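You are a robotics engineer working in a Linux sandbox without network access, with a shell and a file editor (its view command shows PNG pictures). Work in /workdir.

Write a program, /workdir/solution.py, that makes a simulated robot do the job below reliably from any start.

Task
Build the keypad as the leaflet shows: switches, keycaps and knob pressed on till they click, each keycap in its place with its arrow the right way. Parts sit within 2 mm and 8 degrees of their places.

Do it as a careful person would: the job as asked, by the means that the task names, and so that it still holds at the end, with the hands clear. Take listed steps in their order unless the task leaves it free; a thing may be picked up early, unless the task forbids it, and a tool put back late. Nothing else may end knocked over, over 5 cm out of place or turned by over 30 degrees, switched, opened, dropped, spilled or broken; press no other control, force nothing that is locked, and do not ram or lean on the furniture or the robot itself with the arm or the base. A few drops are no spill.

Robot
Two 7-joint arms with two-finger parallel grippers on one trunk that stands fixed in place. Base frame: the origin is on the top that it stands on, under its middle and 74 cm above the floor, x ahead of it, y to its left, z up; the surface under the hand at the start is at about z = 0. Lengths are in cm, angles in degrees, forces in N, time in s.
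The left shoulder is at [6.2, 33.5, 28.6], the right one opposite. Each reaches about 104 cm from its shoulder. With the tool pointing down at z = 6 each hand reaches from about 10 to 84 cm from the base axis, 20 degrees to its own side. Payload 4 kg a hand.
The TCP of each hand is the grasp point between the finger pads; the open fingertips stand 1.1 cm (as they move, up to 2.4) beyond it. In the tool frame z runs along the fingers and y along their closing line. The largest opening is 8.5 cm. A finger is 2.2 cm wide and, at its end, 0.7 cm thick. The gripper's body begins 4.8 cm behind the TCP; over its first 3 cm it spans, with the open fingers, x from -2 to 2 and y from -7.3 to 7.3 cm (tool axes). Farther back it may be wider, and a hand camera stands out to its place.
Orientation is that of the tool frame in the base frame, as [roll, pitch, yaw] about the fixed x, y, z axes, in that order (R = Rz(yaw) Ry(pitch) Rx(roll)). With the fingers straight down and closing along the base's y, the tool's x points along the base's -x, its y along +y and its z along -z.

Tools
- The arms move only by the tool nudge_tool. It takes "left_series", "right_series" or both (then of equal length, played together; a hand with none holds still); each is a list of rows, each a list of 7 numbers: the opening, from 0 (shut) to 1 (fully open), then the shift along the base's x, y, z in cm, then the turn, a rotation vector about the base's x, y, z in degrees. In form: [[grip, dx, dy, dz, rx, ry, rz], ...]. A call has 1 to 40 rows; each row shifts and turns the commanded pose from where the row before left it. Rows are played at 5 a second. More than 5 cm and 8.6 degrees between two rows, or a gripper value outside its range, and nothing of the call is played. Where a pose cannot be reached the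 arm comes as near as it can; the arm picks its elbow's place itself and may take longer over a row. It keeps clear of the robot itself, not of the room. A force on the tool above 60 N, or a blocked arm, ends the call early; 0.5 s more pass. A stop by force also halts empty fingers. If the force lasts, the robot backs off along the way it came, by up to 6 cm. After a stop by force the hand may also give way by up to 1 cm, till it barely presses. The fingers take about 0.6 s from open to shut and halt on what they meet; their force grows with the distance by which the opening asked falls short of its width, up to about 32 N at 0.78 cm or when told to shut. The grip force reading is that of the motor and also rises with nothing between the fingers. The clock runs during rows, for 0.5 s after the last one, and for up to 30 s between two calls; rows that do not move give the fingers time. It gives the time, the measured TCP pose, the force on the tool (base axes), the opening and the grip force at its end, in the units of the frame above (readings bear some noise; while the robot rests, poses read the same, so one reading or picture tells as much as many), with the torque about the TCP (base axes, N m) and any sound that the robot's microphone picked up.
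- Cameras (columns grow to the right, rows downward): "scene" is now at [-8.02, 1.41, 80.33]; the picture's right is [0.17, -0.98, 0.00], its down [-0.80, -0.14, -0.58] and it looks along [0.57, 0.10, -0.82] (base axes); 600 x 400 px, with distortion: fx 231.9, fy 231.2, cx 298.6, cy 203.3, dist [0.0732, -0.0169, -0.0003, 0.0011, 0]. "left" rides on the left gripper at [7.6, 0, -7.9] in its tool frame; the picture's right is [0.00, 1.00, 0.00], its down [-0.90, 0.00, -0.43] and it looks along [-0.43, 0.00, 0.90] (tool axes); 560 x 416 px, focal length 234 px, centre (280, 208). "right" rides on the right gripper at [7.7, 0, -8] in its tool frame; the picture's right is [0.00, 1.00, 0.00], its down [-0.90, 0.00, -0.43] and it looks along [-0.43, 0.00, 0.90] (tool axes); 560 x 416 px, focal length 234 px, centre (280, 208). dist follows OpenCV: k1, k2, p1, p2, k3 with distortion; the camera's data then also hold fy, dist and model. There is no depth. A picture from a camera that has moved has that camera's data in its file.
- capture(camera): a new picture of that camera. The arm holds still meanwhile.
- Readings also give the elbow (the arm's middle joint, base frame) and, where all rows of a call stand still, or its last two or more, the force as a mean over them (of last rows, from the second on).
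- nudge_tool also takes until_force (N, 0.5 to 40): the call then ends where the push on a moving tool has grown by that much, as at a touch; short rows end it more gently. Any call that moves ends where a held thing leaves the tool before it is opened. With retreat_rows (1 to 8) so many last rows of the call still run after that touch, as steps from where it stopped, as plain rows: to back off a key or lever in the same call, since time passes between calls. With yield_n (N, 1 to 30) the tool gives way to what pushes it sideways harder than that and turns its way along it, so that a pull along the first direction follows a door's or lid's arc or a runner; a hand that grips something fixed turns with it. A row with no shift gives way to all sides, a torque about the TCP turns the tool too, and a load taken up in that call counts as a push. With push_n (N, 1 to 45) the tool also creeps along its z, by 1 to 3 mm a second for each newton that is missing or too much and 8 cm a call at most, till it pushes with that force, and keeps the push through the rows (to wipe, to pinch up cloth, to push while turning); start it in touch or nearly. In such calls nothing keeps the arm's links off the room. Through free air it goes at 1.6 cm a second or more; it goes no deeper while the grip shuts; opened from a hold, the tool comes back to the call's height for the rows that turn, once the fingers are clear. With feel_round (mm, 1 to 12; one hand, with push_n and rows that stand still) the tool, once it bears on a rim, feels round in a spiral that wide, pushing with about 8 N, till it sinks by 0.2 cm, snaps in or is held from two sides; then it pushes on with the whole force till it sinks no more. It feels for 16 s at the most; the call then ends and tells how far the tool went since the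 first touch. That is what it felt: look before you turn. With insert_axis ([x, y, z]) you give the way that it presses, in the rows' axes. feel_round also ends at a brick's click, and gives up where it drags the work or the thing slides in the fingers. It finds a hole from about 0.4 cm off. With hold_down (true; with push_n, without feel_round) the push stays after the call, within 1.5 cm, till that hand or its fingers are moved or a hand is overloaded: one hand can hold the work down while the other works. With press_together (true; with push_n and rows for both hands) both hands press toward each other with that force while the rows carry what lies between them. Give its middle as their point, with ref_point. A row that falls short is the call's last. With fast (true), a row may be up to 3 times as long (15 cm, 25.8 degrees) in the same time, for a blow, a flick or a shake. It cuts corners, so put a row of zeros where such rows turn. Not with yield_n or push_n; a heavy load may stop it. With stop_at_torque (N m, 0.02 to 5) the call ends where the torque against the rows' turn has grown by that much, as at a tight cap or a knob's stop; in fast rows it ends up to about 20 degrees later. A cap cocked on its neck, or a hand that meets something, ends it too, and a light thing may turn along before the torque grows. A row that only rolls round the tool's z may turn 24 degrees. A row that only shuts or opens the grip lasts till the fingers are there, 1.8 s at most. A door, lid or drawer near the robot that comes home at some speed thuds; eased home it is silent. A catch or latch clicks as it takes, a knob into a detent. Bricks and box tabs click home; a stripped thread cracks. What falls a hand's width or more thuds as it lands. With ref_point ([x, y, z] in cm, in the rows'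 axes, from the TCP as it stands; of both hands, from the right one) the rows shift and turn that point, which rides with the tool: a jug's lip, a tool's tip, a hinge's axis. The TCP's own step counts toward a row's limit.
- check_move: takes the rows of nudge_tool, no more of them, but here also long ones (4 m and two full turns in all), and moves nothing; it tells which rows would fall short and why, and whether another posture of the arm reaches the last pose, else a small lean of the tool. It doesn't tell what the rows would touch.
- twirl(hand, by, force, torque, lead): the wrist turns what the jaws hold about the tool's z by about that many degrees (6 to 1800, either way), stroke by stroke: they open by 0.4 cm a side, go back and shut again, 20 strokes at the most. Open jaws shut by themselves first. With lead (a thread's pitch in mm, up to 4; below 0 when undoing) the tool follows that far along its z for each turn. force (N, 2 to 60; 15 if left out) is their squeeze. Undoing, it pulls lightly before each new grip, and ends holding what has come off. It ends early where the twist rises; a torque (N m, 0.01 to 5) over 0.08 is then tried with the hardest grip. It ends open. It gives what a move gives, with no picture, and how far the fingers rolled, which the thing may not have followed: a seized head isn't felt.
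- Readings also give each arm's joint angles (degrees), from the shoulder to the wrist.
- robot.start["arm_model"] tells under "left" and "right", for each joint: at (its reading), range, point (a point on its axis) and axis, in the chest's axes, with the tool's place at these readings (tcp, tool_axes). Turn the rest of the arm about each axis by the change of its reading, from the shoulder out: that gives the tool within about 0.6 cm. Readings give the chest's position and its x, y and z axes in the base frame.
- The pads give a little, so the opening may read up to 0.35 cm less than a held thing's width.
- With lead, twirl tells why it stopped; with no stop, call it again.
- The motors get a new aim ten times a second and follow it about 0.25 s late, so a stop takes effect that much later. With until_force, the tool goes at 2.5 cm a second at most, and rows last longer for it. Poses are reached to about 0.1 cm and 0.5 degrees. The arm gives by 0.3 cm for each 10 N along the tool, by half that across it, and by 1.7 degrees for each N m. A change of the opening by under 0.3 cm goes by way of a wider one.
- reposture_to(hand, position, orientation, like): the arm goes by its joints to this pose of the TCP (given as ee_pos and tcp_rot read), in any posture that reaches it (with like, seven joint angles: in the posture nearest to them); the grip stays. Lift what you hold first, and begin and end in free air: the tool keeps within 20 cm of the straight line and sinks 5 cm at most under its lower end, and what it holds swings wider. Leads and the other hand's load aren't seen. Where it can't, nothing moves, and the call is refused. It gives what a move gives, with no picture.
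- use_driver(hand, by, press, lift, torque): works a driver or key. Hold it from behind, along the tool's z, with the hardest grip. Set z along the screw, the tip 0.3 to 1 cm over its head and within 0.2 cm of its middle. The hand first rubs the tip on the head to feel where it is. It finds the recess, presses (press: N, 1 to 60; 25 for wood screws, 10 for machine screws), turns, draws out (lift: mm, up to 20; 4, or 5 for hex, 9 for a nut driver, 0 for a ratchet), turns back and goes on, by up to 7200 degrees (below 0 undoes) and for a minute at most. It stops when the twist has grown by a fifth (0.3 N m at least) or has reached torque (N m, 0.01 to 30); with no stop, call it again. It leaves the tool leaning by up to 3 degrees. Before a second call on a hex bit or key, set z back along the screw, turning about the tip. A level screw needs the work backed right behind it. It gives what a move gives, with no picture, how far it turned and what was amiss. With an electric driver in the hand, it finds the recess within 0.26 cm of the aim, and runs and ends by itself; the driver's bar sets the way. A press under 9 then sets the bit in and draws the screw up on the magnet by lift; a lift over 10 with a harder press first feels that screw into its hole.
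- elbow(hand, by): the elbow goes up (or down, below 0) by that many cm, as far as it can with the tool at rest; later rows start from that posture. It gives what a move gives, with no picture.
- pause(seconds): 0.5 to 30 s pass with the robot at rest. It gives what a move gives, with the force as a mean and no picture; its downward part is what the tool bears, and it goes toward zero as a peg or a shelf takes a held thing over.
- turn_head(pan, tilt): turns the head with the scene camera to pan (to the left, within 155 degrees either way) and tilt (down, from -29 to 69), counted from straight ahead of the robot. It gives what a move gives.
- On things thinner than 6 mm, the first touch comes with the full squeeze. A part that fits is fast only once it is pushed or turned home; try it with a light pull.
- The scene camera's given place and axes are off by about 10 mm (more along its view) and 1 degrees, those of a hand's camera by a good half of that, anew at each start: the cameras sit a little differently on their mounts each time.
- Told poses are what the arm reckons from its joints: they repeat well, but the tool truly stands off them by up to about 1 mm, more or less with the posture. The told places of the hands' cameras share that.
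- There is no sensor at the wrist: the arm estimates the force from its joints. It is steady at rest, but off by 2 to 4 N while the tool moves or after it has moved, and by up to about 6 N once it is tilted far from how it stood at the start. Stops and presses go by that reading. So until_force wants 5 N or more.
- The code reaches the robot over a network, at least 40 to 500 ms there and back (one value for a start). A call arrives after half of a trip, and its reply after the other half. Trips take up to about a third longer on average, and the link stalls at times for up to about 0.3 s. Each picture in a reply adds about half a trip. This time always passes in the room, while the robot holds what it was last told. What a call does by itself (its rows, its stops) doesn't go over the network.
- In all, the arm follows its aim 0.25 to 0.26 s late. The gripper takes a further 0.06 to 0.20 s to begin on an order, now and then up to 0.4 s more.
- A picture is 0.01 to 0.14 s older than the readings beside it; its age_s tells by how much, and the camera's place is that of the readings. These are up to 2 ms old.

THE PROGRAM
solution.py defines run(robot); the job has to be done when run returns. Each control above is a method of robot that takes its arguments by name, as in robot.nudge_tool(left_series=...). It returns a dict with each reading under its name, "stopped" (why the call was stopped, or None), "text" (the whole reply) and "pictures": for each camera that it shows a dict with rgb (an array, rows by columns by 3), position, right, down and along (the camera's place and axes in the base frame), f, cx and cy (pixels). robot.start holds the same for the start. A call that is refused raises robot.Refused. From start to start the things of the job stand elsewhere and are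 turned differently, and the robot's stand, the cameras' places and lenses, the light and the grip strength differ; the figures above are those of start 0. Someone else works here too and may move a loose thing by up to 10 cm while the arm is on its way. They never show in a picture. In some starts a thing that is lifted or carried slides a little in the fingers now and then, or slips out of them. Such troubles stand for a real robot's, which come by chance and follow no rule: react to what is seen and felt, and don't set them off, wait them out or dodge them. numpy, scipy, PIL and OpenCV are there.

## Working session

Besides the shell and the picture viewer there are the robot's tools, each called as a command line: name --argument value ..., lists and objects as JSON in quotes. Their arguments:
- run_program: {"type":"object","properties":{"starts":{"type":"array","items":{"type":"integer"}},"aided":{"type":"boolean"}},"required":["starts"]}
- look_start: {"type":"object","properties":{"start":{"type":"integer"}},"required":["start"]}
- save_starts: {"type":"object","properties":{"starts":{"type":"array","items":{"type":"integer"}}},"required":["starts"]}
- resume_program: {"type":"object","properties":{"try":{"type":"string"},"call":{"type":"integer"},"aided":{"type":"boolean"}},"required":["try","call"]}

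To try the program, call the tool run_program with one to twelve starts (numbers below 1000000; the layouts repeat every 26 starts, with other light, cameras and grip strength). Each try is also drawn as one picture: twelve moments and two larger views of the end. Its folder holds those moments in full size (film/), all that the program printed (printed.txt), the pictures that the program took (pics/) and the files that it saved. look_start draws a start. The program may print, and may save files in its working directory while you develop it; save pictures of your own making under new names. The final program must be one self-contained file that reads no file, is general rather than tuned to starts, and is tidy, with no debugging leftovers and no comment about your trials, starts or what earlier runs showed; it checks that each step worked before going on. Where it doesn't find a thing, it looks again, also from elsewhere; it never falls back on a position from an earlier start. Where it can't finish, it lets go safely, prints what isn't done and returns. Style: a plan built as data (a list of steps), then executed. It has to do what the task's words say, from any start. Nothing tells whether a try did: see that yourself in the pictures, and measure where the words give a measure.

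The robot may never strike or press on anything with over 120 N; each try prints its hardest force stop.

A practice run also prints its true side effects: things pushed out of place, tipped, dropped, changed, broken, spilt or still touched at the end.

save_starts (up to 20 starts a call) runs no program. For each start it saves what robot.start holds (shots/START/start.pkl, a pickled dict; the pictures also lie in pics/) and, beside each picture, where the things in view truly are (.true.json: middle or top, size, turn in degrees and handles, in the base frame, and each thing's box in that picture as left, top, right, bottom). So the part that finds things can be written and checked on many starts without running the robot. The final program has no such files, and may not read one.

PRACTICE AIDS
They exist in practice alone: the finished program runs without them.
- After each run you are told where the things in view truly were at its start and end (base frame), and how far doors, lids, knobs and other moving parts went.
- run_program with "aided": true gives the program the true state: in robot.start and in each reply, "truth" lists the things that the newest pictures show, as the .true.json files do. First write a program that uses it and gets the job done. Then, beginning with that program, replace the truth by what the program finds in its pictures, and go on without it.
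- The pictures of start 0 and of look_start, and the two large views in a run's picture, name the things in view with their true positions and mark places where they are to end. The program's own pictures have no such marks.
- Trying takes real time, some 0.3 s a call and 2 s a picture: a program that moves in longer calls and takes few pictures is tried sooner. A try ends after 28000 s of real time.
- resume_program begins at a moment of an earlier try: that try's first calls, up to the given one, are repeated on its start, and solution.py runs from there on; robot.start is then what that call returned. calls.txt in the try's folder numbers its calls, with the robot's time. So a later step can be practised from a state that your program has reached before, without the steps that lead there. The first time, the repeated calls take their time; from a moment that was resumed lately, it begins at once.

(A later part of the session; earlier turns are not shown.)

```bash
cd /workdir && cat src/70_scout.py
```

```text
# ---------------------------------------------------------------- keeping track of the table

SIGHT_LINE = np.array([-0.26, 0.0, 0.966])
VIEWPOINTS = lattice(range(0, 360, 30), (-20, 0, 20, 40, 60), (1, 1.35, 1.9))


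class Scout:
    """Looks with the three cameras and keeps what is known about the things on the table."""

    def __init__(self, body):
        self.body = body
        self.mounts = {camera: np.eye(4) for camera in (*HANDS, "scene")}
        self.leaflet = self.case = self.tray = self.table = self.focus = None
        self.doubt = 3.5
        self.spots, self.parts, self.seated = [], [], []
        self.chance = np.random.default_rng(0)

    def capture(self, camera):
        picture = self.body.call("capture", camera=camera)["pictures"][camera]
        return View(camera, picture, self.mounts, self.body.hulls(camera))

    def keypad(self):
        """The figure of the case with what is on it so far."""
        pieces = {SHAFT_AT: (SHAFT, shift(SHAFT_AT))}
        pieces.update({x: (SWITCH_TOP if kind is SWITCH else kind.shape, shift(x, 0, kind.seat))
                       for kind, x in self.seated})
        return alone(CASE) + list(pieces.values())

    def is_seated(self, part):
        return any(length(kind.middle(self.case @ shift(x, 0, kind.seat)) - part.middle) < 0.5 + 0.8 * (kind is part.kind)
                   for kind, x in self.seated)

    def screens(self):
        return [leaflet_hull(self.leaflet, self.doubt)]

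    def boxes(self, without=None):
        """All that the arms have to keep clear of."""
        if self.leaflet is None:
            return [block(shift(70), (100, 200, 28))]
        return [Surroundings(np.vstack([self.table[:, 0], lattice((0, 12), (-38, 38))])),
                *leaflet_boxes(self.leaflet, self.doubt), block(self.tray, TRAY_SIZE),
                block(self.case, CASE_SIZE), block(self.case @ shift(SHAFT_AT), (0.7, 0.7, 3.7)),
                *(kind.box(self.case @ shift(x, 0, kind.seat)) for kind, x in self.seated),
                *(part.kind.box(part.pose) for part in self.parts if part is not without),
                *(Box(shift(*spot.point), (1.3, 1.3, 1)) for spot in self.spots if spot.strength > 0.04)]

    def inland(self, point):
        """How far a point is from the table's edge."""
        return cv2.pointPolygonTest(self.table, (float(point[0]), float(point[1])), True)

    def park(self, hands=HANDS):
        for hand in hands:
            if not self.body.parked(hand):
                self.body.travel(hand, PARKED, self.boxes())

    def go(self, hand, posture, pose):
        self.park([other for other in HANDS if other != hand])
        self.body.travel(hand, posture, self.boxes(), pose)

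    def look(self, point, distance, hands=HANDS, unlike=()):
        """Takes a picture of a point with a hand's camera, from another side than the views in unlike."""
        poses = np.array([flat(*point[:2], yaw, point[2]) @ FINGERS_DOWN @ turn("y", pitch)
                          @ shift(*-(CAMERA_MOUNT[:3, 3] + SIGHT_LINE * distance * farther))
                          for yaw, pitch, farther in VIEWPOINTS])
        lines = (poses @ CAMERA_MOUNT)[:, :3, 3] - point
        extra = np.abs(VIEWPOINTS[:, 1] - 5) / 60 + 5 * (VIEWPOINTS[:, 2] - 1) + self.chance.uniform(0, 0.3, len(poses))
        for view in unlike:
            apart = np.degrees(np.arccos(np.clip(unit(lines) @ unit(view.pose[:3, 3] - point), -1, 1)))
            extra += np.maximum(0, 32 - apart) / 8 + 1.5 * np.maximum(0, poses[:, :3, 1] @ view.pose[:3, 0] - 0.3)
        way = point + unit(lines)[:, None] * np.geomspace(1.5, distance, 12)[:, None]
        for box in leaflet_boxes(self.leaflet, 0.5) + MAST:
            extra += 10 * (box.distance(way).min(1) < 0)
        choices = []
        for hand in hands:
            costs, postures = self.body.options(hand, poses, self.boxes(), 1.2)
            costs += extra + 2 * self.body.parked(hand)
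            choices += [(costs[i], hand, postures[i], poses[i]) for i in np.argsort(costs)[:3] if np.isfinite(costs[i])]
        for _, hand, posture, pose in sorted(choices, key=lambda choice: choice[0]):
            with suppress(Setback):
                self.go(hand, posture, pose)
                return self.capture(hand)
        raise Setback("no camera gets there")

    def survey(self):
        """Finds the case, the tray, the table's outline and the leaflet from high above."""
        views = []
        for hand in HANDS:
            self.body.nudge(hand, (0, 0, max(0.0, 42 - self.body.pose(hand)[2, 3])), pace=4.5)
            views.append(self.capture(hand))
        self.park()
        views += [self.capture(hand) for hand in HANDS]
        for pan in (0, 25, -25):
            self.body.call("turn_head", pan=pan, tilt=60)
            scene = self.capture("scene")
            case_score, self.case = find_flat(scene, self.keypad(), CASE_SIZE)
            tray_score, self.tray = find_flat(scene, alone(TRAY), TRAY_SIZE)
            leaflet, leaflet_score = find_leaflet(views + [scene])
            if case_score > 0.55 and tray_score > 0.47 and leaflet_score > 1.2:
                self.leaflet = leaflet
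                self.table = find_table(scene, leaflet, (self.case, self.tray))
                return
        raise Setback("the case, the tray and the leaflet are not all in view")

    def calibrate(self, hand):
        """Finds out how a hand's camera truly sits, from views of the case's holes."""
        sightings = []
        for distance in (24, 17, 14, 15, 19):
            view = self.look(apply(self.case, HOLES.mean(0)), distance, [hand], [seen[0] for seen in sightings])
            score, case = find_flat(view, self.keypad(), CASE_SIZE, self.case)
            sightings.append((view, *sight_holes(view, case)))
            mount, case, error = solve_mount(sightings, case)
            if score < 0.42 or error > 0.6:
                self.find_case([hand])
                raise Setback("the views of the case do not agree")
            self.mounts[hand], self.case = mount, case

    def measure(self):
        """Takes a closer look at the leaflet and the tray, and lists what may be parts."""
        views = [self.look(apply(self.leaflet, (0, -2, 8)), 52)]
        views.append(self.look(apply(self.leaflet, (0, -2, 8)), 52, unlike=views))
        self.leaflet, _ = find_leaflet(views, self.leaflet)
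        self.doubt = 0.9
        self.overlook()
        view = self.look(self.tray[:3, 3] + UP, 26)
        score, tray = find_flat(view, alone(TRAY), TRAY_SIZE, self.tray, 8)
        if score < 0.4:
            raise Setback("the tray is not where it seemed")
        self.tray = refine_flat(view, alone(TRAY), TRAY_SIZE, tray)
        self.suspect(SWITCH, self.tray[:3, 3] + UP)

    def overlook(self):
        """Lists anew, with the head's camera, what may be parts."""
        self.park()
        view = self.capture("scene")
        _, case = find_flat(view, self.keypad(), CASE_SIZE, self.case)
        _, tray = find_flat(view, alone(TRAY), TRAY_SIZE, self.tray)
        self.table = find_table(view, self.leaflet, (case, tray))
        offset = self.case[:3, 3] - case[:3, 3]
        if length(offset) < 6:
            self.mounts["scene"] = inverse(view.told) @ shift(*offset) @ view.pose
            self.table += offset[:2].astype(np.float32)
        self.spots = []
        self.note_spots(view, (45, 0), 68)

    def note_spots(self, view, middle, half):
        """Replaces the spots that a view covers by those that it shows, and returns these."""
        patch = Patch(view, shift(*middle[:2], 1), half, 0.25, self.screens())
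        if self.spots:
            points = np.array([spot.point for spot in self.spots])
            covered = view.shows(points, self.screens()) & (np.abs(points[:, :2] - middle[:2]).max(1) < half - 1)
            self.spots = list(itertools.compress(self.spots, ~covered))
        taken = [patch.project(apply(self.case, (x, 0, kind.seat + 0.8 * kind.height))) for kind, x in self.seated]
        spots = [spot for spot in find_spots(patch) if self.inland(spot.point) > -1
                 and all(length(patch.project(spot.point) - cell) * patch.step > 1.1 for cell in taken)]
        fixtures = [block(self.case, np.add(CASE_SIZE, 1)).corners(), block(self.tray, TRAY_SIZE).corners()]
        for spot, apart in zip(spots, view.shows(np.reshape([spot.point for spot in spots], (-1, 3)), fixtures)):
            if not apart or self.inland(spot.point) < 3:
                spot.strength = min(spot.strength, 0.02)
        self.spots += [spot for spot in spots if all(length(spot.point - part.middle) > 2 for part in self.parts)]
        return spots

    def find_case(self, hands):
        """Finds the case anew, after it may have been moved."""
        for distance in (26, 40, 26, 55, 26):
            view = self.look(self.case[:3, 3] + 2 * UP, distance, hands)
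            score, case = find_flat(view, self.keypad(), CASE_SIZE, self.case, 20, range(0, 360, 3), self.screens())
            if score > 0.42:
                self.case = refine_flat(view, self.keypad(), CASE_SIZE, case)
                if view.shows(block(self.case, CASE_SIZE).corners()).mean() > 0.6:
                    return
        raise Setback("the case is not in view")

    def supports(self, view, point):
        """The points, on the table, the tray or the keypad, on which a thing seen toward a point may rest."""
        eye = view.pose[:3, 3]
        tray, case = block(self.tray, TRAY_SIZE), block(self.case, CASE_SIZE)
        for floor, box in ((0, None), (0.8, tray), (1.6, tray), (1.8, case), (2.3, case), (3.0, case), (3.7, case)):
            foot = eye + (point - eye) * (floor + 1 - eye[2]) / (point[2] - eye[2]) - UP
            low = foot * (1 - UP) + 0.8 * UP
            if box.distance(low) < 0.3 if box else min(tray.distance(low), case.distance(low)) > -0.5:
                yield foot

    def inspect(self, point, kind, thorough):
        """Looks at a place from two sides and tells the parts there apart; returns those that it is sure of."""
        self.spots = [spot for spot in self.spots if length(spot.point - point) > 0.1]
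        self.parts = [part for part in self.parts if length(part.middle - point) > 0.1]
        first = self.look(point, 17)
        second = self.look(point, 16, [first.camera], [first])
        if length(self.tray[:3, 3] - point) < 11:
            self.tray = refine_flat(second, alone(TRAY), TRAY_SIZE, self.tray)
        if length(self.case[:3, 3] - point) < 28:
            score, moved = max(self.spot_case(view) for view in (first, second))
            if score > 0.42 and moved:
                self.find_case([first.camera])
        leads = [(spot.point, [other for other in KINDS if other in (kind, SWITCH) or spot.odds(other) > 0.1])
                 for spot in self.note_spots(second, point, 20) if thorough or spot.strength > 0.02]
        leads += [(pocket + UP, [SWITCH]) for pocket in apply(self.tray, POCKETS)]
        found, cleared = [], []
        for lead, kinds in leads:
            around = lead + lattice((-0.9, 0.9), (-0.9, 0.9), [0])
            views = [view for view in (second, first) if view.shows(around).all()]
            if length(lead - point) < 8 and second in views:
                part = identify(views, list(self.supports(second, lead)), kinds, self.screens())
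                found += [(part, len(views))] if part and not self.is_seated(part) else []
                cleared.append(lead)
        self.spots = [spot for spot in self.spots if all(length(spot.point - lead) > 0.1 for lead in cleared)
                      and length(spot.point - point) > 3]
        self.parts = [part for part in self.parts if length(part.middle - point) > 7 or not second.shows(part.middle)[0]]
        for part, _ in sorted(found, key=lambda item: item[0].score):
            self.parts = [other for other in self.parts if length(other.middle - part.middle) > 1.6] + [part]
        return [part for part, count in found if count == 2 and part in self.parts and length(part.middle - point) < 4]

    def next_lead(self, kind, least):
        """Where a part of a kind most likely is."""
        leads = [(1 + part.score, part.middle) for part in self.parts if part.kind is kind]
        leads += [(spot.odds(kind) * min(1, spot.strength / 0.06), spot.point) for spot in self.spots]
        leads = [(odds - length(point - self.focus) / 200, point) for odds, point in leads if odds > least]
        return max(leads, key=lambda lead: lead[0], default=(0, None))[1]

    def look_round(self):
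        with suppress(Setback):
            self.note_spots(self.look(self.focus, 34), self.focus, 28)

    def sweep(self):
        for point in lattice(range(15, 100, 24), range(-60, 61, 24), [1]):
            if self.inland(point) > 2 and length(point - self.case[:3, 3]) < 60:
                self.focus = point
                self.look_round()
        self.suspect(SWITCH, self.tray[:3, 3] + UP)

    def find(self, kind, thorough=False):
        """Finds a loose part of a kind, searching ever more widely."""
        for widen, least in ((None, 0.5), (self.look_round, 0.4), (self.overlook, 0.2), (self.sweep, 0.1)):
            if widen:
                widen()
            for _ in range(8):
                point = self.next_lead(kind, least)
                if point is None:
                    break
                self.focus = point
                with suppress(Setback):
                    parts = [part for part in self.inspect(point, kind, thorough or least < 0.3) if part.kind is kind]
                    if parts:
                        return min(parts, key=lambda part: tilt_of(part.pose) - 20 * part.score)
        raise Setback(f"no {kind.name} was found")

    def pinpoint(self, view, kind, pose, reach):
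        """The part that a view shows within reach of a pose and turned as that is; None without one."""
        figure = alone(kind.shape)
        _, seen = Patch(view, shift(*kind.middle(pose)), 3.6, 0.12).match(figure, [pose], reach, 0.65)[0]
        patches = close_ups([view], kind, seen)
        seen, _ = fit(patches, figure, seen, (1, 1, 0, 0, 0, 20 * (kind is not KNOB)), patches[0].frame)
        scores = [rating(patches, kind, seen @ turn("z", angle)) for angle in range(0, kind.period, 90)]
        near = length(kind.middle(seen) - kind.middle(pose)) <= reach
        return Part(kind, seen, scores[0]) if near and scores[0] > max(0.6, max(scores) - 0.005) else None

    def spot_case(self, view, hulls=()):
        """How well a view shows the case, and whether that is somewhere else than it was."""
        score, case = find_flat(view, self.keypad(), CASE_SIZE, self.case, 12, hulls=hulls)
        apart = length(case[:3, 3] - self.case[:3, 3]) > 0.6 or abs(yaw_of(inverse(case) @ self.case)) > 4
        return score, apart and score > find_flat(view, self.keypad(), CASE_SIZE, self.case, 0.5, [0], hulls)[0] + 0.025

    def follow_case(self, view, hulls=()):
        """Refines the case's pose from a close view; returns whether it is still about where it was."""
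        score, moved = self.spot_case(view, hulls)
        if score < 0.25 or moved:
            return False
        self.case = refine_flat(view, self.keypad(), CASE_SIZE, self.case, hulls)
        return True

    def in_place(self, view, kind, x):
        """Whether a view shows a part on its seat at x, the right way round."""
        seat = self.case @ shift(x, 0, kind.seat)
        part = view.shows(kind.middle(seat))[0] and self.pinpoint(view, kind, seat, 0.2)
        return bool(part) and abs(yaw_of(inverse(seat) @ part.pose)) < 8

    def review(self):
        """Makes sure by sight that the keycaps and the knob are in their places."""
        doubtful, views = [(kind, x) for kind, x in self.seated if kind is not SWITCH], []
        for _ in range(6):
            _, x = doubtful[len(doubtful) // 2]
            views.append(self.look(apply(self.case, (x, 0, 3)), 15, unlike=views[-2:]))
            if not self.follow_case(views[-1]):
                self.find_case(HANDS)
            doubtful = [(kind, x) for kind, x in doubtful if not self.in_place(views[-1], kind, x)]
            if not doubtful:
                return
        raise Setback("not seen in place: " + ", ".join(kind.name for kind, _ in doubtful))

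    def suspect(self, kind, point):
        """Notes where a part that went astray should be looked for first."""
        self.focus = point
        self.parts.append(Part(kind, shift(*point - UP * kind.height / 2)))
```

```bash
cd /workdir && cat src/80_grasps.py src/85_build.py src/90_plan.py
```

```text
# ---------------------------------------------------------------- choosing grasps

PLACINGS = lattice(np.linspace(-0.8, 0.8, 9), np.linspace(0.1, 0.9, 17))
HOVER = shift(z=4)
STANDOFF = shift(z=-5.5)
RELEASE = 0.8
MERE_MOVE = 21


@dataclass(eq=False)
class Grasp:
    kind: Kind
    hold: np.ndarray   # the part's pose in the tool frame
    rest: np.ndarray   # its pose over the place that it is taken to
    work: int          # what is left to do after that
    width: float
    opening: float
    cost: float

    @property
    def direct(self):
        return self.work == 0


def slant_of(tool):
    return 1 + tool[2, 2]


def finger_room(tools, openings, boxes):
    """The least gap, for each tool pose, between the fingers and the table or the boxes."""
    balls = np.vstack([finger_balls(opening) for opening in openings])
    centres = balls[:, :3] @ tools[:, :3, :3].transpose(0, 2, 1) + tools[:, None, :3, 3]
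    gaps = [box.distance(centres) for box in boxes if box.distance(tools[:, :3, 3]).min() < 7]
    return (np.min([centres[..., 2], *gaps], 0) - balls[:, 3]).min(1)


def workable(tool):
    """Whether the tool points down enough for the hand and its camera to stay off the table."""
    return tool[2, 2] < -0.4 and abs(tool[2, 1]) < 0.5 and tool[2, 0] > -0.6


def holds_about(frame, width, boxes):
    """For each way to point the fingers at frame and close them along its y: tool poses, openings and costs."""
    for pitch in range(-180, 180, 15):
        tool = frame @ FINGERS_DOWN @ turn("y", pitch) @ shift(z=-tip_reach(width))
        if workable(tool):
            tools = np.array([tool @ shift(aside, 0, depth) for aside, depth in PLACINGS])
            cramped, stuck = (finger_room(tools, (width, width + spare), boxes) < 0.1 for spare in (1.6, 0.6))
            bite = np.minimum(PLACINGS[:, 1], 1.1 - np.abs(PLACINGS[:, 0]))
            costs = (4 * np.maximum(0, 0.6 - bite) + np.abs(PLACINGS[:, 0]) + 1.5 * cramped
                     + 4 * slant_of(tool) + 5 * tool[2, 1] ** 2)
            yield tools, width + np.where(cramped, 0.6, 1.6), np.where(stuck, np.inf, costs)


def sides_of(part):
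    """Frames across whose y a part can be held, its width there, and the poses in which it may then be let go.

    Each of these comes with the work that it leaves: none on the seat, more when it is stood up, turned or just moved.
    """
    kind = part.kind
    for yaw in range(0, 360, 30 if kind is KNOB else 90):
        rests = [(np.eye(4), 0), (np.eye(4), 7)]
        if tilt_of(part.pose) > 110:
            rests += [(kind.resting((0, 0, 0), 0, tilt) @ turn("z", -yaw), 14) for tilt in (92, -92)]
        yield part.pose @ flat(0, 0, yaw, kind.waist), kind.width, rests
    for yaw in range(0, 360, 20):
        frame = flat(*part.middle[:2], yaw, part.middle[2])
        across = kind.corners(inverse(frame) @ part.pose)[:, 1]
        yield frame @ shift(y=(across.min() + across.max()) / 2), np.ptp(across), [(kind.lowered(part.pose), MERE_MOVE)]


def grasps_of(part, boxes):
    """The grasps that leave the fingers room both where the part lies and where it is let go."""
    for frame, width, rests in sides_of(part):
        corners = lattice((-1.1, 1.1), [0], [tip_reach(width)], [1]).T
        for (tools, openings, costs), (rest, work) in itertools.product(holds_about(frame, width, boxes), rests):
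            carried = rest @ inverse(part.pose) @ tools
            costs = np.where((carried @ corners)[:, 2].min(1) > (0.14 if work else part.kind.grip - 0.01), costs, np.inf)
            i, slant = costs.argmin(), slant_of(carried[0])
            if np.isfinite(costs[i]) and workable(carried[0]) and (work or slant < 0.2):
                yield Grasp(part.kind, inverse(tools[i]) @ part.pose, rest, work, width, openings[i],
                            costs[i] + work + slant * (5 if work else 70))


class Planner:
    """Chooses the hand and the grasp for a part, and the place to take it to."""

    def __init__(self, body, scout):
        self.body, self.scout = body, scout
        self.boldness = 0.0

    def whims(self, count):
        return self.scout.chance.uniform(0, self.boldness, count)

    def seats(self, kind, x):
        return np.array([self.scout.case @ flat(x, 0, yaw, kind.seat) for yaw in range(0, 360, max(kind.period, 30))])

    def clearings(self, hand, x):
        """Free places on the table that suit this hand, and a hand that gets to the seat at x."""
        scout, seat = self.scout, apply(self.scout.case, (x, 0, 0))
        points = lattice(range(10, 80, 3), range(-60, 61, 3), [0])
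        room = np.min([box.distance(points + UP) for box in scout.boxes()] + [list(map(scout.inland, points))], 0)
        headroom = np.min([box.distance(points + 12 * UP) for box in leaflet_boxes(scout.leaflet, 0) + MAST], 0)
        stretch = {name: np.maximum(0, np.abs(length(np.vstack([points, seat])[:, :2] - chain.shoulder[:2]) - 48) - 14)
                   for name, chain in self.body.chains.items()}
        onward = np.min([strain[:-1] + strain[-1] for strain in stretch.values()], 0)
        costs = (length(points - seat) / 10 + onward + stretch[hand][:-1] / 2 + np.maximum(0, 7 - room)
                 + np.maximum(0, 16 - headroom) / 2 + self.whims(len(points)) + 100 * (room < 3.5))
        places = []
        for _ in range(5):
            point = points[costs.argmin()]
            costs[length(points - point) < 9] = np.inf
            places += [flat(*point[:2], yaw) for yaw in range(0, 360, 30)]
        return np.array(places)

    def sequel(self, grasp, poses, boxes):
        """For each pose in which a part may be set down: the cost of taking it up again with less work left."""
        grasps = [other for other in grasps_of(Part(grasp.kind, grasp.rest), []) if other.work < grasp.work]
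        best = np.full(len(poses), 2.0 * MERE_MOVE)
        for other, hand in itertools.product(sorted(grasps, key=lambda other: other.cost)[:4], HANDS):
            tools = poses @ inverse(other.hold)
            best = np.minimum(best, other.cost + self.body.approaches(hand, tools, tools @ STANDOFF, boxes)[0])
        return best

    def delivery(self, hand, grasp, x, boxes, foresight=False):
        """The best seat at x or free place for a grasp: its cost, the part's pose there and the posture over it."""
        poses = (self.seats(grasp.kind, x) if grasp.direct else self.clearings(hand, x)) @ grasp.rest
        tools = poses @ inverse(grasp.hold)
        costs, postures = self.body.approaches(hand, tools, HOVER @ tools, boxes)
        costs[finger_room(tools, (grasp.width, grasp.width + RELEASE), boxes + MAST) < 0.05] = np.inf
        if grasp.direct:
            costs += length((tools @ CAMERA_MOUNT)[:, :2, 3] - self.scout.case[:2, 3]) / 8
        else:
            costs += np.linspace(0, 2, len(poses)) + (self.sequel(grasp, poses, boxes) if foresight else 0)
        i = (costs + self.whims(len(poses))).argmin()
        return costs[i], poses[i], postures[i]

    def choices(self, part, x, haste):
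        """Hands, grasps and postures by which a part gets onto its seat at x or nearer to it, the best first.

        The greater the haste, the more it counts how much work a grasp leaves.
        """
        boxes = self.scout.boxes(part)
        grasps = list(grasps_of(part, boxes + MAST))
        tools = np.reshape([part.pose @ inverse(grasp.hold) for grasp in grasps], (-1, 4, 4))
        queue = []
        for hand in HANDS if grasps else ():
            costs, postures = self.body.approaches(hand, tools, tools @ STANDOFF, boxes)
            costs += self.whims(len(grasps)) + 0.7 * self.body.parked(hand)
            queue += [(cost + grasp.cost + haste * grasp.work, False, hand, grasp, posture)
                      for cost, grasp, posture in zip(costs, grasps, postures)]
        while queue := sorted((entry for entry in queue if np.isfinite(entry[0])), key=lambda entry: entry[0]):
            cost, complete, hand, grasp, posture = queue.pop(0)
            if complete:
                yield hand, grasp, posture
            else:
                cost += self.delivery(hand, grasp, x, boxes)[0]
                queue.append((cost, True, hand, grasp, posture))


# ---------------------------------------------------------------- handling the parts

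PRESS = 0.45   # how far the arm is made to give when it presses: about 9 N
AIMS = [(0, 0), (0, 0), (0.18, 0), (-0.18, 0), (0, 0.15), (0, -0.15), (0.36, 0), (-0.36, 0)]


class Builder:
    """Picks the parts up and presses them on."""

    def __init__(self, robot):
        self.body = Body(robot)
        self.scout = Scout(self.body)
        self.planner = Planner(self.body, self.scout)
        self.hand = self.grasp = self.taken = None

    def held(self):
        return self.body.pose(self.hand) @ self.grasp.hold

    def holding(self):
        return self.grasp is not None and self.body.opening(self.hand) > 0.6

    def ease(self, goal):
        """Goes to a pose, but stops at a touch."""
        reply = self.body.move(self.hand, goal, pace=0.5, until_force=9)
        if reply["stopped"] or length(self.body.pose(self.hand)[:3, 3] - goal[:3, 3]) > 0.7:
            raise Setback(reply["stopped"] or "the hand fell short")

    def pick(self, part, x, haste):
        body, scout = self.body, self.scout
        for hand, grasp, posture in itertools.islice(self.planner.choices(part, x, haste), 8):
            tool = part.pose @ inverse(grasp.hold)
            with suppress(Setback):
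                body.set_grip(hand, grasp.opening)
                scout.go(hand, posture, tool @ STANDOFF)
                if body.reaches(hand, tool):
                    break
        else:
            raise Setback(f"no hand gets at the {part.kind.name}")
        self.hand = hand
        seen = scout.pinpoint(scout.capture(hand), part.kind, part.pose, 0.8)
        if seen is None:
            raise Setback(f"the {part.kind.name} is no longer as it was")
        tool = seen.pose @ inverse(grasp.hold)
        for back in (2.2, 0.7, 0):
            self.ease(tool @ shift(z=-back))
        body.set_grip(hand, 0)
        slack = 1.2 if grasp.work == MERE_MOVE else 0.22
        if not -slack < body.opening(hand) - grasp.width < 0.22:
            body.set_grip(hand, grasp.opening)
            raise Setback(f"the fingers did not close on the {part.kind.name}")
        scout.parts.remove(part)
        self.grasp, grasp.hold = grasp, inverse(body.pose(hand)) @ seen.pose
        grasp.hold[1, 3] -= part.kind.middle(grasp.hold)[1]
        self.taken = scout.capture(hand), Part(part.kind, self.held())
        body.sounds.clear()
        body.nudge(hand, 1.5 * UP, pace=0.5)
        body.move(hand, shift(z=1.5) @ tool @ STANDOFF)

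    def carry(self, x):
        """Brings the held part over its seat or over a free place; returns the pose that it is to get there."""
        cost, pose, posture = self.planner.delivery(self.hand, self.grasp, x, self.scout.boxes(), foresight=True)
        if not np.isfinite(cost):
            raise Setback("the hand does not get there")
        self.scout.go(self.hand, posture, HOVER @ pose @ inverse(self.grasp.hold))
        return pose

    def check_hold(self, view):
        if slide(*self.taken, view) > 0.1:
            raise Setback(f"the {self.grasp.kind.name} has slid in the fingers")

    def feel_down(self, floor, press):
        """Lowers the hand till a click, till the arm gives by press, or down to a height."""
        body, hand = self.body, self.hand
        aim, give = body.pose(hand)[2, 3], 0.0
        while give < 0.8 * press and body.pose(hand)[2, 3] > floor and not self.clicked():
            step = min(press - give, 0.35)
            body.nudge(hand, -step * UP, pace=0.15)
            aim -= step
            give = body.pose(hand)[2, 3] - aim

    def clicked(self):
        return [sound for sound in self.body.sounds if sound in ("snap", "pop")][-1:] == ["snap"]

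    def let_go(self):
        self.body.set_grip(self.hand, self.grasp.width + RELEASE)
        self.grasp = None
        self.body.nudge(self.hand, 2 * UP, pace=0.5)
        self.body.nudge(self.hand, 3 * UP)

    def set_down(self, x):
        kind = self.grasp.kind
        pose = self.carry(x)
        for height in (1.0, 0.3):
            self.ease(shift(z=height) @ pose @ inverse(self.grasp.hold))
        self.feel_down(self.body.pose(self.hand)[2, 3] - 0.7, 0.15)
        self.scout.parts.append(Part(kind, self.held()))
        self.scout.focus = kind.middle(pose)
        self.let_go()

    def lower(self, tool):
        """Lowers the held part onto its seat; tool is the hand's pose with the part home.

        A keycap stays just short of its click: once fast, it would pry its switch loose while it is gripped.
        """
        body, hand, kind = self.body, self.hand, self.grasp.kind
        for height in (2.4, kind.snag + 0.75, kind.snag + 0.25):
            self.ease(shift(z=height) @ tool)
        if kind in KEYCAPS:
            self.check_hold(self.scout.capture(hand))
            for _ in range(2):
                body.nudge(hand, min(0.0, tool[2, 3] + 0.16 - body.pose(hand)[2, 3]) * UP, pace=0.15)
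        else:
            self.feel_down(tool[2, 3] - 0.4, PRESS)

    def put_on(self, x):
        """Puts the held part on its seat and lets go; where it snags, the aim is varied."""
        body, scout, hand, kind = self.body, self.scout, self.hand, self.grasp.kind
        seat = None
        for aim in AIMS:
            if seat is None:
                seat = inverse(scout.case) @ self.carry(x)
            view = scout.capture(hand)
            self.check_hold(view)
            if not scout.follow_case(view, [kind.box(self.held()).corners()]):
                scout.find_case([hand])
                seat = None
                continue
            tool = scout.case @ shift(*aim) @ seat @ inverse(self.grasp.hold)
            with suppress(Setback):
                self.lower(tool)
            if not self.holding():
                raise Setback(f"the {kind.name} has slipped out")
            if self.clicked() or -0.3 < body.pose(hand)[2, 3] - tool[2, 3] < 0.24:
                self.let_go()
                return
            body.move(hand, HOVER @ tool, pace=1)
        raise Setback(f"the {kind.name} does not go on")

    def press_home(self, kind, x, press):
        """Presses on a part with the shut fingertips."""
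        body, hand = self.body, self.hand
        body.set_grip(hand, 0)
        tool = body.pose(hand)
        top = apply(self.scout.case, (x, 0, kind.seat + kind.height))
        tool = shift(*top - apply(tool, (-np.clip(10 * tool[2, 0], -1.1, 1.1), 0, tip_reach(0)))) @ tool
        for height in (1.5, 0.6):
            self.ease(shift(z=height) @ tool)
        self.feel_down(tool[2, 3] - 0.5, press)
        body.nudge(hand, 4 * UP, pace=1)
        body.set_grip(hand, kind.width + RELEASE)

    def secure(self, kind, x):
        """Sees to it that the part just let go sits on its seat and has clicked."""
        scout = self.scout
        scout.seated.append((kind, x))
        for press in (PRESS, 1.5 * PRESS, 2 * PRESS):
            if self.clicked():
                return
            view = scout.capture(self.hand)
            if not (scout.follow_case(view) and scout.in_place(view, kind, x)):
                break
            with suppress(Setback):
                self.press_home(kind, x, press)
        if not self.clicked():
            scout.seated.pop()
            scout.suspect(kind, kind.middle(scout.case @ shift(x, 0, kind.seat)))
            raise Setback(f"the {kind.name} has not clicked on")

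    def mount(self, kind, x):
        """Finds a part and presses it on at x; one that lies badly is first set down somewhere better."""
        for haste in range(5):
            self.pick(self.scout.find(kind, thorough=self.planner.boldness > 0), x, haste)
            if self.grasp.direct:
                self.put_on(x)
                self.secure(kind, x)
                return
            self.set_down(x)
        raise Setback(f"the {kind.name} will not stand")

    def recover(self):
        """Ends with the hand empty and clear of the table."""
        if self.hand is None:
            return
        body, hand = self.body, self.hand
        with suppress(Setback):
            body.nudge(hand, max(0.0, 9 - body.pose(hand)[2, 3]) * UP, pace=1)
        if self.holding():
            self.grasp.work, self.grasp.rest = MERE_MOVE, self.grasp.kind.lowered(self.held())
            self.set_down(0)
        elif self.grasp:
            self.scout.suspect(self.grasp.kind, self.held()[:3, 3] * (1 - UP) + UP)
            self.grasp = None
        body.set_grip(hand, max(body.grip[hand], 3.5))


# ---------------------------------------------------------------- the plan

@dataclass
class Step:
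    name: str
    action: callable
    arguments: tuple = ()
    attempts: int = 8


def make_plan(builder):
    scout, slots = builder.scout, list(enumerate(HOLES[:, 0], 1))
    return [Step("survey the table", scout.survey),
            *(Step(f"calibrate the {hand} camera", scout.calibrate, (hand,)) for hand in HANDS),
            Step("measure the leaflet and the tray", scout.measure),
            *(Step(f"switch into hole {number}", builder.mount, (SWITCH, x)) for number, x in slots),
            *(Step(f"{cap.name} onto switch {number}", builder.mount, (cap, x)) for cap, (number, x) in zip(KEYCAPS, slots)),
            Step("knob onto the shaft", builder.mount, (KNOB, SHAFT_AT)),
            Step("check the keypad", scout.review, attempts=2),
            Step("clear the hands", scout.park)]


def perform(builder, step):
    for attempt in range(step.attempts):
        builder.planner.boldness = 1.5 * attempt
        try:
            if attempt:
                builder.recover()
            step.action(*step.arguments)
            return True
        except (Setback, ValueError, cv2.error) as setback:
            print(f"{step.name}: {setback}")
    return False


def run(robot):
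    builder = Builder(robot)
    plan = make_plan(builder)
    for index, step in enumerate(plan):
        if not perform(builder, step):
            for action in (builder.recover, builder.scout.park):
                with suppress(Setback):
                    action()
            print("Not done:", "; ".join(step.name for step in plan[index:]))
            return
    print("The keypad is built.")
```

```bash
cd /workdir && ls runs | tail -14 && for d in runs/020_*; do echo "== $d"; cat $d/printed.txt | cut -c1-200 | head -12; grep -c pop $d/log.txt; done; cat dev/hook.py
```

```text
017_start68
019_start62
020_start55
020_start56
020_start61
020_start65
020_start69
020_start70
020_start72
020_start73
020_start74
020_start75
020_start83
020_start94
== runs/020_start55
switch into hole 1: stopped (right hand): the held thing left the tool; the commanded pose is now the measured one
switch into hole 6: the fingers did not close on the switch
switch into hole 6: the fingers did not close on the switch
blue keycap onto switch 1: the blue keycap has slid in the fingers
The keypad is built.
t 1442 real 1797 pics 128
0
== runs/020_start56
knob onto the shaft: the fingers did not close on the knob
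The keypad is built.
t 1075 real 1195 pics 108
0
== runs/020_start61
The keypad is built.
t 1047 real 1167 pics 104
0
== runs/020_start65
switch into hole 3: the switch has slid in the fingers
switch into hole 6: stopped (right hand): the held thing left the tool; the commanded pose is now the measured one
The keypad is built.
t 1462 real 1701 pics 136
0
== runs/020_start69
The keypad is built.
t 997 real 984 pics 103
0
== runs/020_start70
teal keycap onto switch 5: the teal keycap has slid in the fingers
The keypad is built.
t 1283 real 1345 pics 106
0
== runs/020_start72
The keypad is built.
t 1264 real 1337 pics 115
0
== runs/020_start73
knob onto the shaft: the knob has slid in the fingers
The keypad is built.
t 1074 real 1179 pics 109
0
== runs/020_start74
The keypad is built.
t 1495 real 1873 pics 138
0
== runs/020_start75
orange keycap onto switch 3: the fingers did not close on the orange keycap
The keypad is built.
t 1325 real 1406 pics 110
0
== runs/020_start83
calibrate the left camera: the views of the case do not agree
switch into hole 1: the switch has slid in the fingers
The keypad is built.
t 1314 real 1611 pics 139
0
== runs/020_start94
calibrate the left camera: the views of the case do not agree
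The keypad is built.
t 1298 real 1416 pics 115
0


# ================= dev only
import pickle as _pk, time as _tm, traceback as _tb
np.set_printoptions(precision=2, suppress=True, linewidth=200)
_LOG = open('log.txt', 'w'); _CAPS = []; _B = []
def _log(*a):
    print(f"[{_B[0].body.reading['t']:.0f} c{_N[0]}]" if _B else '', *a, file=_LOG, flush=True)
_N = [0]; _TRUTH = [[]]
def _wrapm(cls, name, after=None, before=None):
    f = getattr(cls, name)
    def g(self, *a, **k):
        if before: before(self, *a, **k)
        try: r = f(self, *a, **k)
        except Setback as e:
            _log('  !', name, str(e)[:150]); raise
        except (ValueError, cv2.error):
            _log('  !!', name, _tb.format_exc()[-700:]); raise
        if after: after(self, r, *a, **k)
        return r
    setattr(cls, name, g)
_wrapm(Builder, '__init__', lambda s, r, *a: _B.append(s))
def _call(s, r, control, **k):
    _N[0] += 1
    if s.reading['t'] > 2200: raise RuntimeError('dev time limit')
    if control == 'capture': _TRUTH[0] = r.get('truth', [])
    if r.get('stopped') or r.get('heard'): _log('   ', control, 'stopped', str(r.get('stopped'))[:140], 'heard', r.get('heard'))
    if control == 'check_move' and 'fall short' in r['text']: _log('   check', r['text'][:400])
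_wrapm(Body, 'call', _call)
def _cap(s, v, camera):
    n = len(_CAPS); b = _B[0]
    cv2.imwrite(f'v{n:03d}.png', np.asarray(v.picture['rgb'], np.uint8)[..., ::-1])
    g = b.grasp
    _CAPS.append(dict(camera=camera, picture={k: x for k, x in v.picture.items() if k != 'rgb'}, truth=_TRUTH[0],
                      reading={k: x for k, x in s.body.reading.items() if k not in ('pictures', 'truth')}, mounts=dict(s.mounts),
                      case=s.case, tray=s.tray, leaflet=s.leaflet, table=s.table, seated=[(k.name, x) for k, x in s.seated], call=_N[0],
                      parts=[(p.kind.name, p.pose, p.score) for p in s.parts], held=g and (g.kind.name, g.hold.copy(), g.work),
                      who=[f.name for f in _tb.extract_stack() if f.name not in ('g', '_cap')][-3:]))
    _pk.dump(_CAPS, open('caps.pkl', 'wb')); v.number = n
_wrapm(Scout, 'capture', _cap)
def _true(kind, p):
    c = [x for x in _TRUTH[0] if kind.name in x['name'] and 'centre' in x]
    if not c: return ''
    x = min(c, key=lambda x: length(np.subtract(x['centre'], p)))
    return f"true-est {np.subtract(x['centre'], p)} yaw {x.get('yaw')} tilt {x.get('tilt')}"
def _pp(p): return f"{p.kind.name[:6]} {p.middle} y{yaw_of(p.pose):.0f} t{tilt_of(p.pose):.0f} s{p.score:.2f} " + _true(p.kind, p.middle)
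_wrapm(Scout, 'inspect', lambda s, r, point, kind, th: _log(f' inspect v{len(_CAPS)-1}', point, [_pp(p) for p in r]))
_wrapm(Scout, 'pinpoint', lambda s, r, v, kind, pose, reach: _log(f'  pinpoint v{v.number}', _CAPS[-1]['who'][-1], r and (r.middle - kind.middle(pose)) @ v.pose[:3, :3], _pp(r) if r else 'NONE ' + _true(kind, kind.middle(pose))))
_wrapm(Scout, 'follow_case', lambda s, r, *a: _log('  case', r, s.case[:3, 3], round(yaw_of(s.case), 2), [(x['centre'], x['yaw']) for x in _TRUTH[0] if 'case' in x['name']]))
for _n in ('survey', 'calibrate', 'measure', 'find_case', 'overlook', 'look_round', 'sweep', 'review'):
    _wrapm(Scout, _n, lambda s, r, *a, _n=_n: _log(_n, f'v{len(_CAPS)-1}', s.case[:2, 3], len(s.spots), f'cpu {_tm.process_time():.0f}'))
_wrapm(Builder, 'mount', None, lambda s, kind, x: _log('MOUNT', kind.name, x, f'cpu {_tm.process_time():.0f}'))
_wrapm(Builder, 'pick', lambda s, r, *a: _log('  picked', s.hand, 'work', s.grasp.work, 'tilt', round(180 - tilt_of(s.body.pose(s.hand))), round(180 - tilt_of(s.grasp.hold)), 'op', s.body.opening(s.hand), s.grasp.kind.middle(s.grasp.hold)))
def _rel(s):
    p = inverse(s.scout.case) @ (s.held() if s.grasp else s.body.pose(s.hand) @ shift(z=2.38))
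    return f"{p[:3, 3]} y{yaw_of(p):.1f} t{tilt_of(p):.1f} F{s.body.reading[s.hand + '_contact_force']}"
_wrapm(Builder, 'feel_down', lambda s, r, *a: _log('  felt', r, _rel(s), s.body.sounds[-2:]), lambda s, *a: _log('  feel', _rel(s)))
_slide = slide
def slide(*a):
    r = _slide(*a); s = _B[0]
    k = s.grasp.kind; m = k.middle(s.held()); c = [x for x in _TRUTH[0] if k.name in x['name'] and 'centre' in x]
    x = c and min(c, key=lambda x: length(np.subtract(x['centre'], m)))
    _log(f'  hold v{a[0].number} v{len(_CAPS)-1} slid {r:.2f}', *(('true', np.subtract(x['centre'], m) @ s.body.pose(s.hand)[:3, :3], 'tilt', x.get('tilt')) if x else ()))
    return r
_wrapm(Builder, 'lower')
_wrapm(Builder, 'let_go', None, lambda s: _log('  let go', _rel(s)))
_wrapm(Builder, 'recover', None, lambda s: _log('RECOVER', s.holding()))
_run = run
def run(robot):
    t0 = _tm.time()
    try: _run(robot)
    except Exception: print(_tb.format_exc()[-900:])
    print(f"t {_B[0].body.reading['t']:.0f} real {_tm.time() - t0:.0f} pics {len(_CAPS)}")
```

```bash
cd /workdir && ls runs/020_start55 | head -20; ls runs/020_start55/film; sed -n 1,60p runs/020_start55/log.txt | cut -c1-220
```

```text
calls.txt
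caps.pkl
film
film.png
log.txt
pics
printed.txt
solution.py
v000.png
v001.png
v002.png
v003.png
v004.png
v005.png
v006.png
v007.png
v008.png
v009.png
v010.png
v011.png
00_0s.png
01_42s.png
02_100s.png
03_165s.png
04_224s.png
05_326s.png
06_499s.png
07_707s.png
08_936s.png
09_1104s.png
10_1291s.png
11_1442s.png
[24 c14] survey v4 [ 51.9 -20.7] 0 cpu 10
[88 c32] calibrate v9 [ 54.12 -20.77] 0 cpu 14
[151 c54] calibrate v14 [ 54.19 -20.61] 0 cpu 17
[174 c66] overlook v17 [ 54.19 -20.61] 43 cpu 19
[183 c71] measure v18 [ 54.19 -20.61] 43 cpu 19
[183 c71] MOUNT switch -8.65 cpu 19
[198 c77]  inspect v20 [ 24.99 -12.2    1.  ] ['switch [ 24.95 -14.32   1.8 ] y-0 t0 s0.95 true-est [ 0.05  0.02 -0.  ] yaw 0.0 tilt 0']
[210 c82]   pinpoint v21 pick [-0.02  0.04  0.02] switch [ 24.91 -14.3    1.8 ] y-0 t0 s0.96 true-est [ 0.09  0.   -0.  ] yaw 0.0 tilt 0
[219 c89]   picked right work 0 tilt 0 0 op 1.51 [ 0.08 -0.    2.39]
[224 c90]     reposture_to stopped stopped (right hand): the held thing left the tool; the commanded pose is now the measured one heard None
[224 c90]   ! mount stopped (right hand): the held thing left the tool; the commanded pose is now the measured one
[224 c90] RECOVER False
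[226 c92] MOUNT switch -8.65 cpu 27
[235 c98]  inspect v24 [ 41.73 -20.65   1.  ] ['switch [ 39.13 -18.81   1.  ] y51 t0 s0.95 true-est [0.07 0.01 0.  ] yaw 51.0 tilt 0']
[251 c103]   pinpoint v25 pick [-0.02  0.09  0.04] switch [ 39.21 -18.75   1.  ] y51 t0 s0.83 true-est [-0.01 -0.05  0.  ] yaw 51.0 tilt 0
[260 c110]   picked right work 0 tilt 0 0 op 1.51 [-0.01  0.    2.4 ]
[275 c113]   hold v26 v27 slid 0.09 true [-0.04  0.    0.12] tilt 0
[275 c113]   case True [ 54.2  -20.61   0.  ] 125.14 [([54.2, -20.6, 1.9], 125.0)]
[279 c116]   feel [-8.66  0.09  2.03] y-179.8 t0.3 F[-0.5, -0.8, -1.4]
[282 c118]     nudge_tool stopped None heard snap
[282 c118]   felt None [-8.69  0.01  1.56] y-179.8 t0.2 F[-1.2, -0.6, 4.9] ['snap']
[282 c118]   let go [-8.69  0.01  1.56] y-179.8 t0.2 F[-1.2, -0.6, 4.9]
[286 c121] MOUNT switch -6.15 cpu 36
[298 c128]  inspect v29 [36.48 -8.4   1.  ] ['switch [37.25 -9.44  1.  ] y35 t0 s0.94 true-est [-0.05  0.04  0.  ] yaw -145.0 tilt 0']
[310 c133]   pinpoint v30 pick [-0.03  0.11  0.05] switch [37.14 -9.48  1.  ] y35 t0 s0.92 true-est [0.06 0.08 0.  ] yaw -145.0 tilt 0
[318 c140]   picked right work 0 tilt 0 0 op 1.51 [0.06 0.   2.37]
[327 c144]   hold v31 v32 slid 0.04 true [-0.02 -0.06 -0.07] tilt 1
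[327 c144]   case True [ 54.2  -20.63   0.  ] 125.15 [([54.2, -20.6, 1.9], 125.0)]
[332 c147]   feel [-6.13 -0.    2.14] y0.1 t0.4 F[-0.9, -0.6, -0.4]
[335 c150]     nudge_tool stopped None heard snap
[335 c150]   felt None [-6.16 -0.02  1.35] y0.1 t0.4 F[-2.4, -0.5, 6.1] ['snap']
[335 c150]   let go [-6.16 -0.02  1.35] y0.1 t0.4 F[-2.4, -0.5, 6.1]
[339 c153] MOUNT switch -3.6500000000000004 cpu 44
[351 c160]  inspect v34 [44.23 -2.15  1.  ] ['switch [44.38 -3.02  1.  ] y1 t0 s0.93 true-est [ 0.02 -0.08  0.  ] yaw -87.0 tilt 0']
[364 c165]   pinpoint v35 pick [-0.01  0.08  0.04] switch [44.29 -3.01  1.  ] y1 t0 s0.88 true-est [ 0.11 -0.09  0.  ] yaw -87.0 tilt 0
[372 c172]   picked right work 0 tilt 0 0 op 1.51 [0.02 0.   2.35]
[382 c176]   hold v36 v37 slid 0.04 true [ 0.06 -0.04 -0.03] tilt 2
[382 c176]   case True [ 54.21 -20.62   0.  ] 125.19 [([54.2, -20.6, 1.9], 125.0)]
[387 c179]   feel [-3.58 -0.05  2.14] y0.2 t0.2 F[-0.4, 0.0, 0.7]
[390 c182]     nudge_tool stopped None heard snap
[390 c182]   felt None [-3.7   0.01  1.37] y0.2 t0.4 F[-1.7, -2.3, 6.2] ['snap']
[390 c182]   let go [-3.7   0.01  1.37] y0.2 t0.4 F[-1.7, -2.3, 6.2]
[394 c185] MOUNT switch -1.1500000000000004 cpu 53
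[409 c194]  inspect v39 [27.   11.25  1.  ] ['switch [27.2  11.02  1.  ] y33 t0 s0.93 true-est [ 0.   -0.02  0.  ] yaw 33.0 tilt 0']
[419 c199]   pinpoint v40 pick [-0.05  0.1   0.04] switch [27.31 11.03  1.  ] y32 t0 s0.80 true-est [-0.11 -0.03  0.  ] yaw 33.0 tilt 0
[428 c206]   picked right work 0 tilt 0 0 op 1.51 [-0.01  0.    2.45]
[434 c211]   hold v41 v42 slid 0.04 true [ 0.1  -0.01 -0.01] tilt 1
[434 c211]   case True [ 54.24 -20.67   0.  ] 125.25 [([54.2, -20.6, 1.9], 125.0)]
[438 c214]   feel [-1.2  -0.01  2.14] y179.8 t0.1 F[-0.5, 0.0, -0.1]
[441 c217]     nudge_tool stopped None heard snap
[441 c217]   felt None [-1.24  0.01  1.38] y-179.7 t0.2 F[-2.7, -1.3, 7.3] ['snap']
[441 c217]   let go [-1.24  0.01  1.38] y-179.7 t0.2 F[-2.7, -1.3, 7.3]
[445 c220] MOUNT switch 1.3499999999999996 cpu 57
[465 c230]  inspect v44 [10.99 -3.45  1.  ] ['switch [12.14 -3.76  1.  ] y71 t0 s0.97 true-est [0.06 0.06 0.  ] yaw 71.0 tilt 0']
[475 c235]   pinpoint v45 pick [-0.01  0.1   0.05] switch [12.05 -3.71  1.  ] y71 t0 s0.96 true-est [0.15 0.01 0.  ] yaw 71.0 tilt 0
[483 c242]   picked right work 0 tilt 0 0 op 1.51 [-0.03  0.    2.43]
[490 c247]   hold v46 v47 slid 0.06 true [ 0.14  0.04 -0.03] tilt 0
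[490 c247]   case True [ 54.2 -20.6   0. ] 125.23 [([54.2, -20.6, 1.9], 125.0)]
[494 c250]   feel [ 1.3  -0.05  2.12] y-90.1 t0.2 F[-1.2, -0.7, -0.3]
[496 c252]     nudge_tool stopped None heard snap
```

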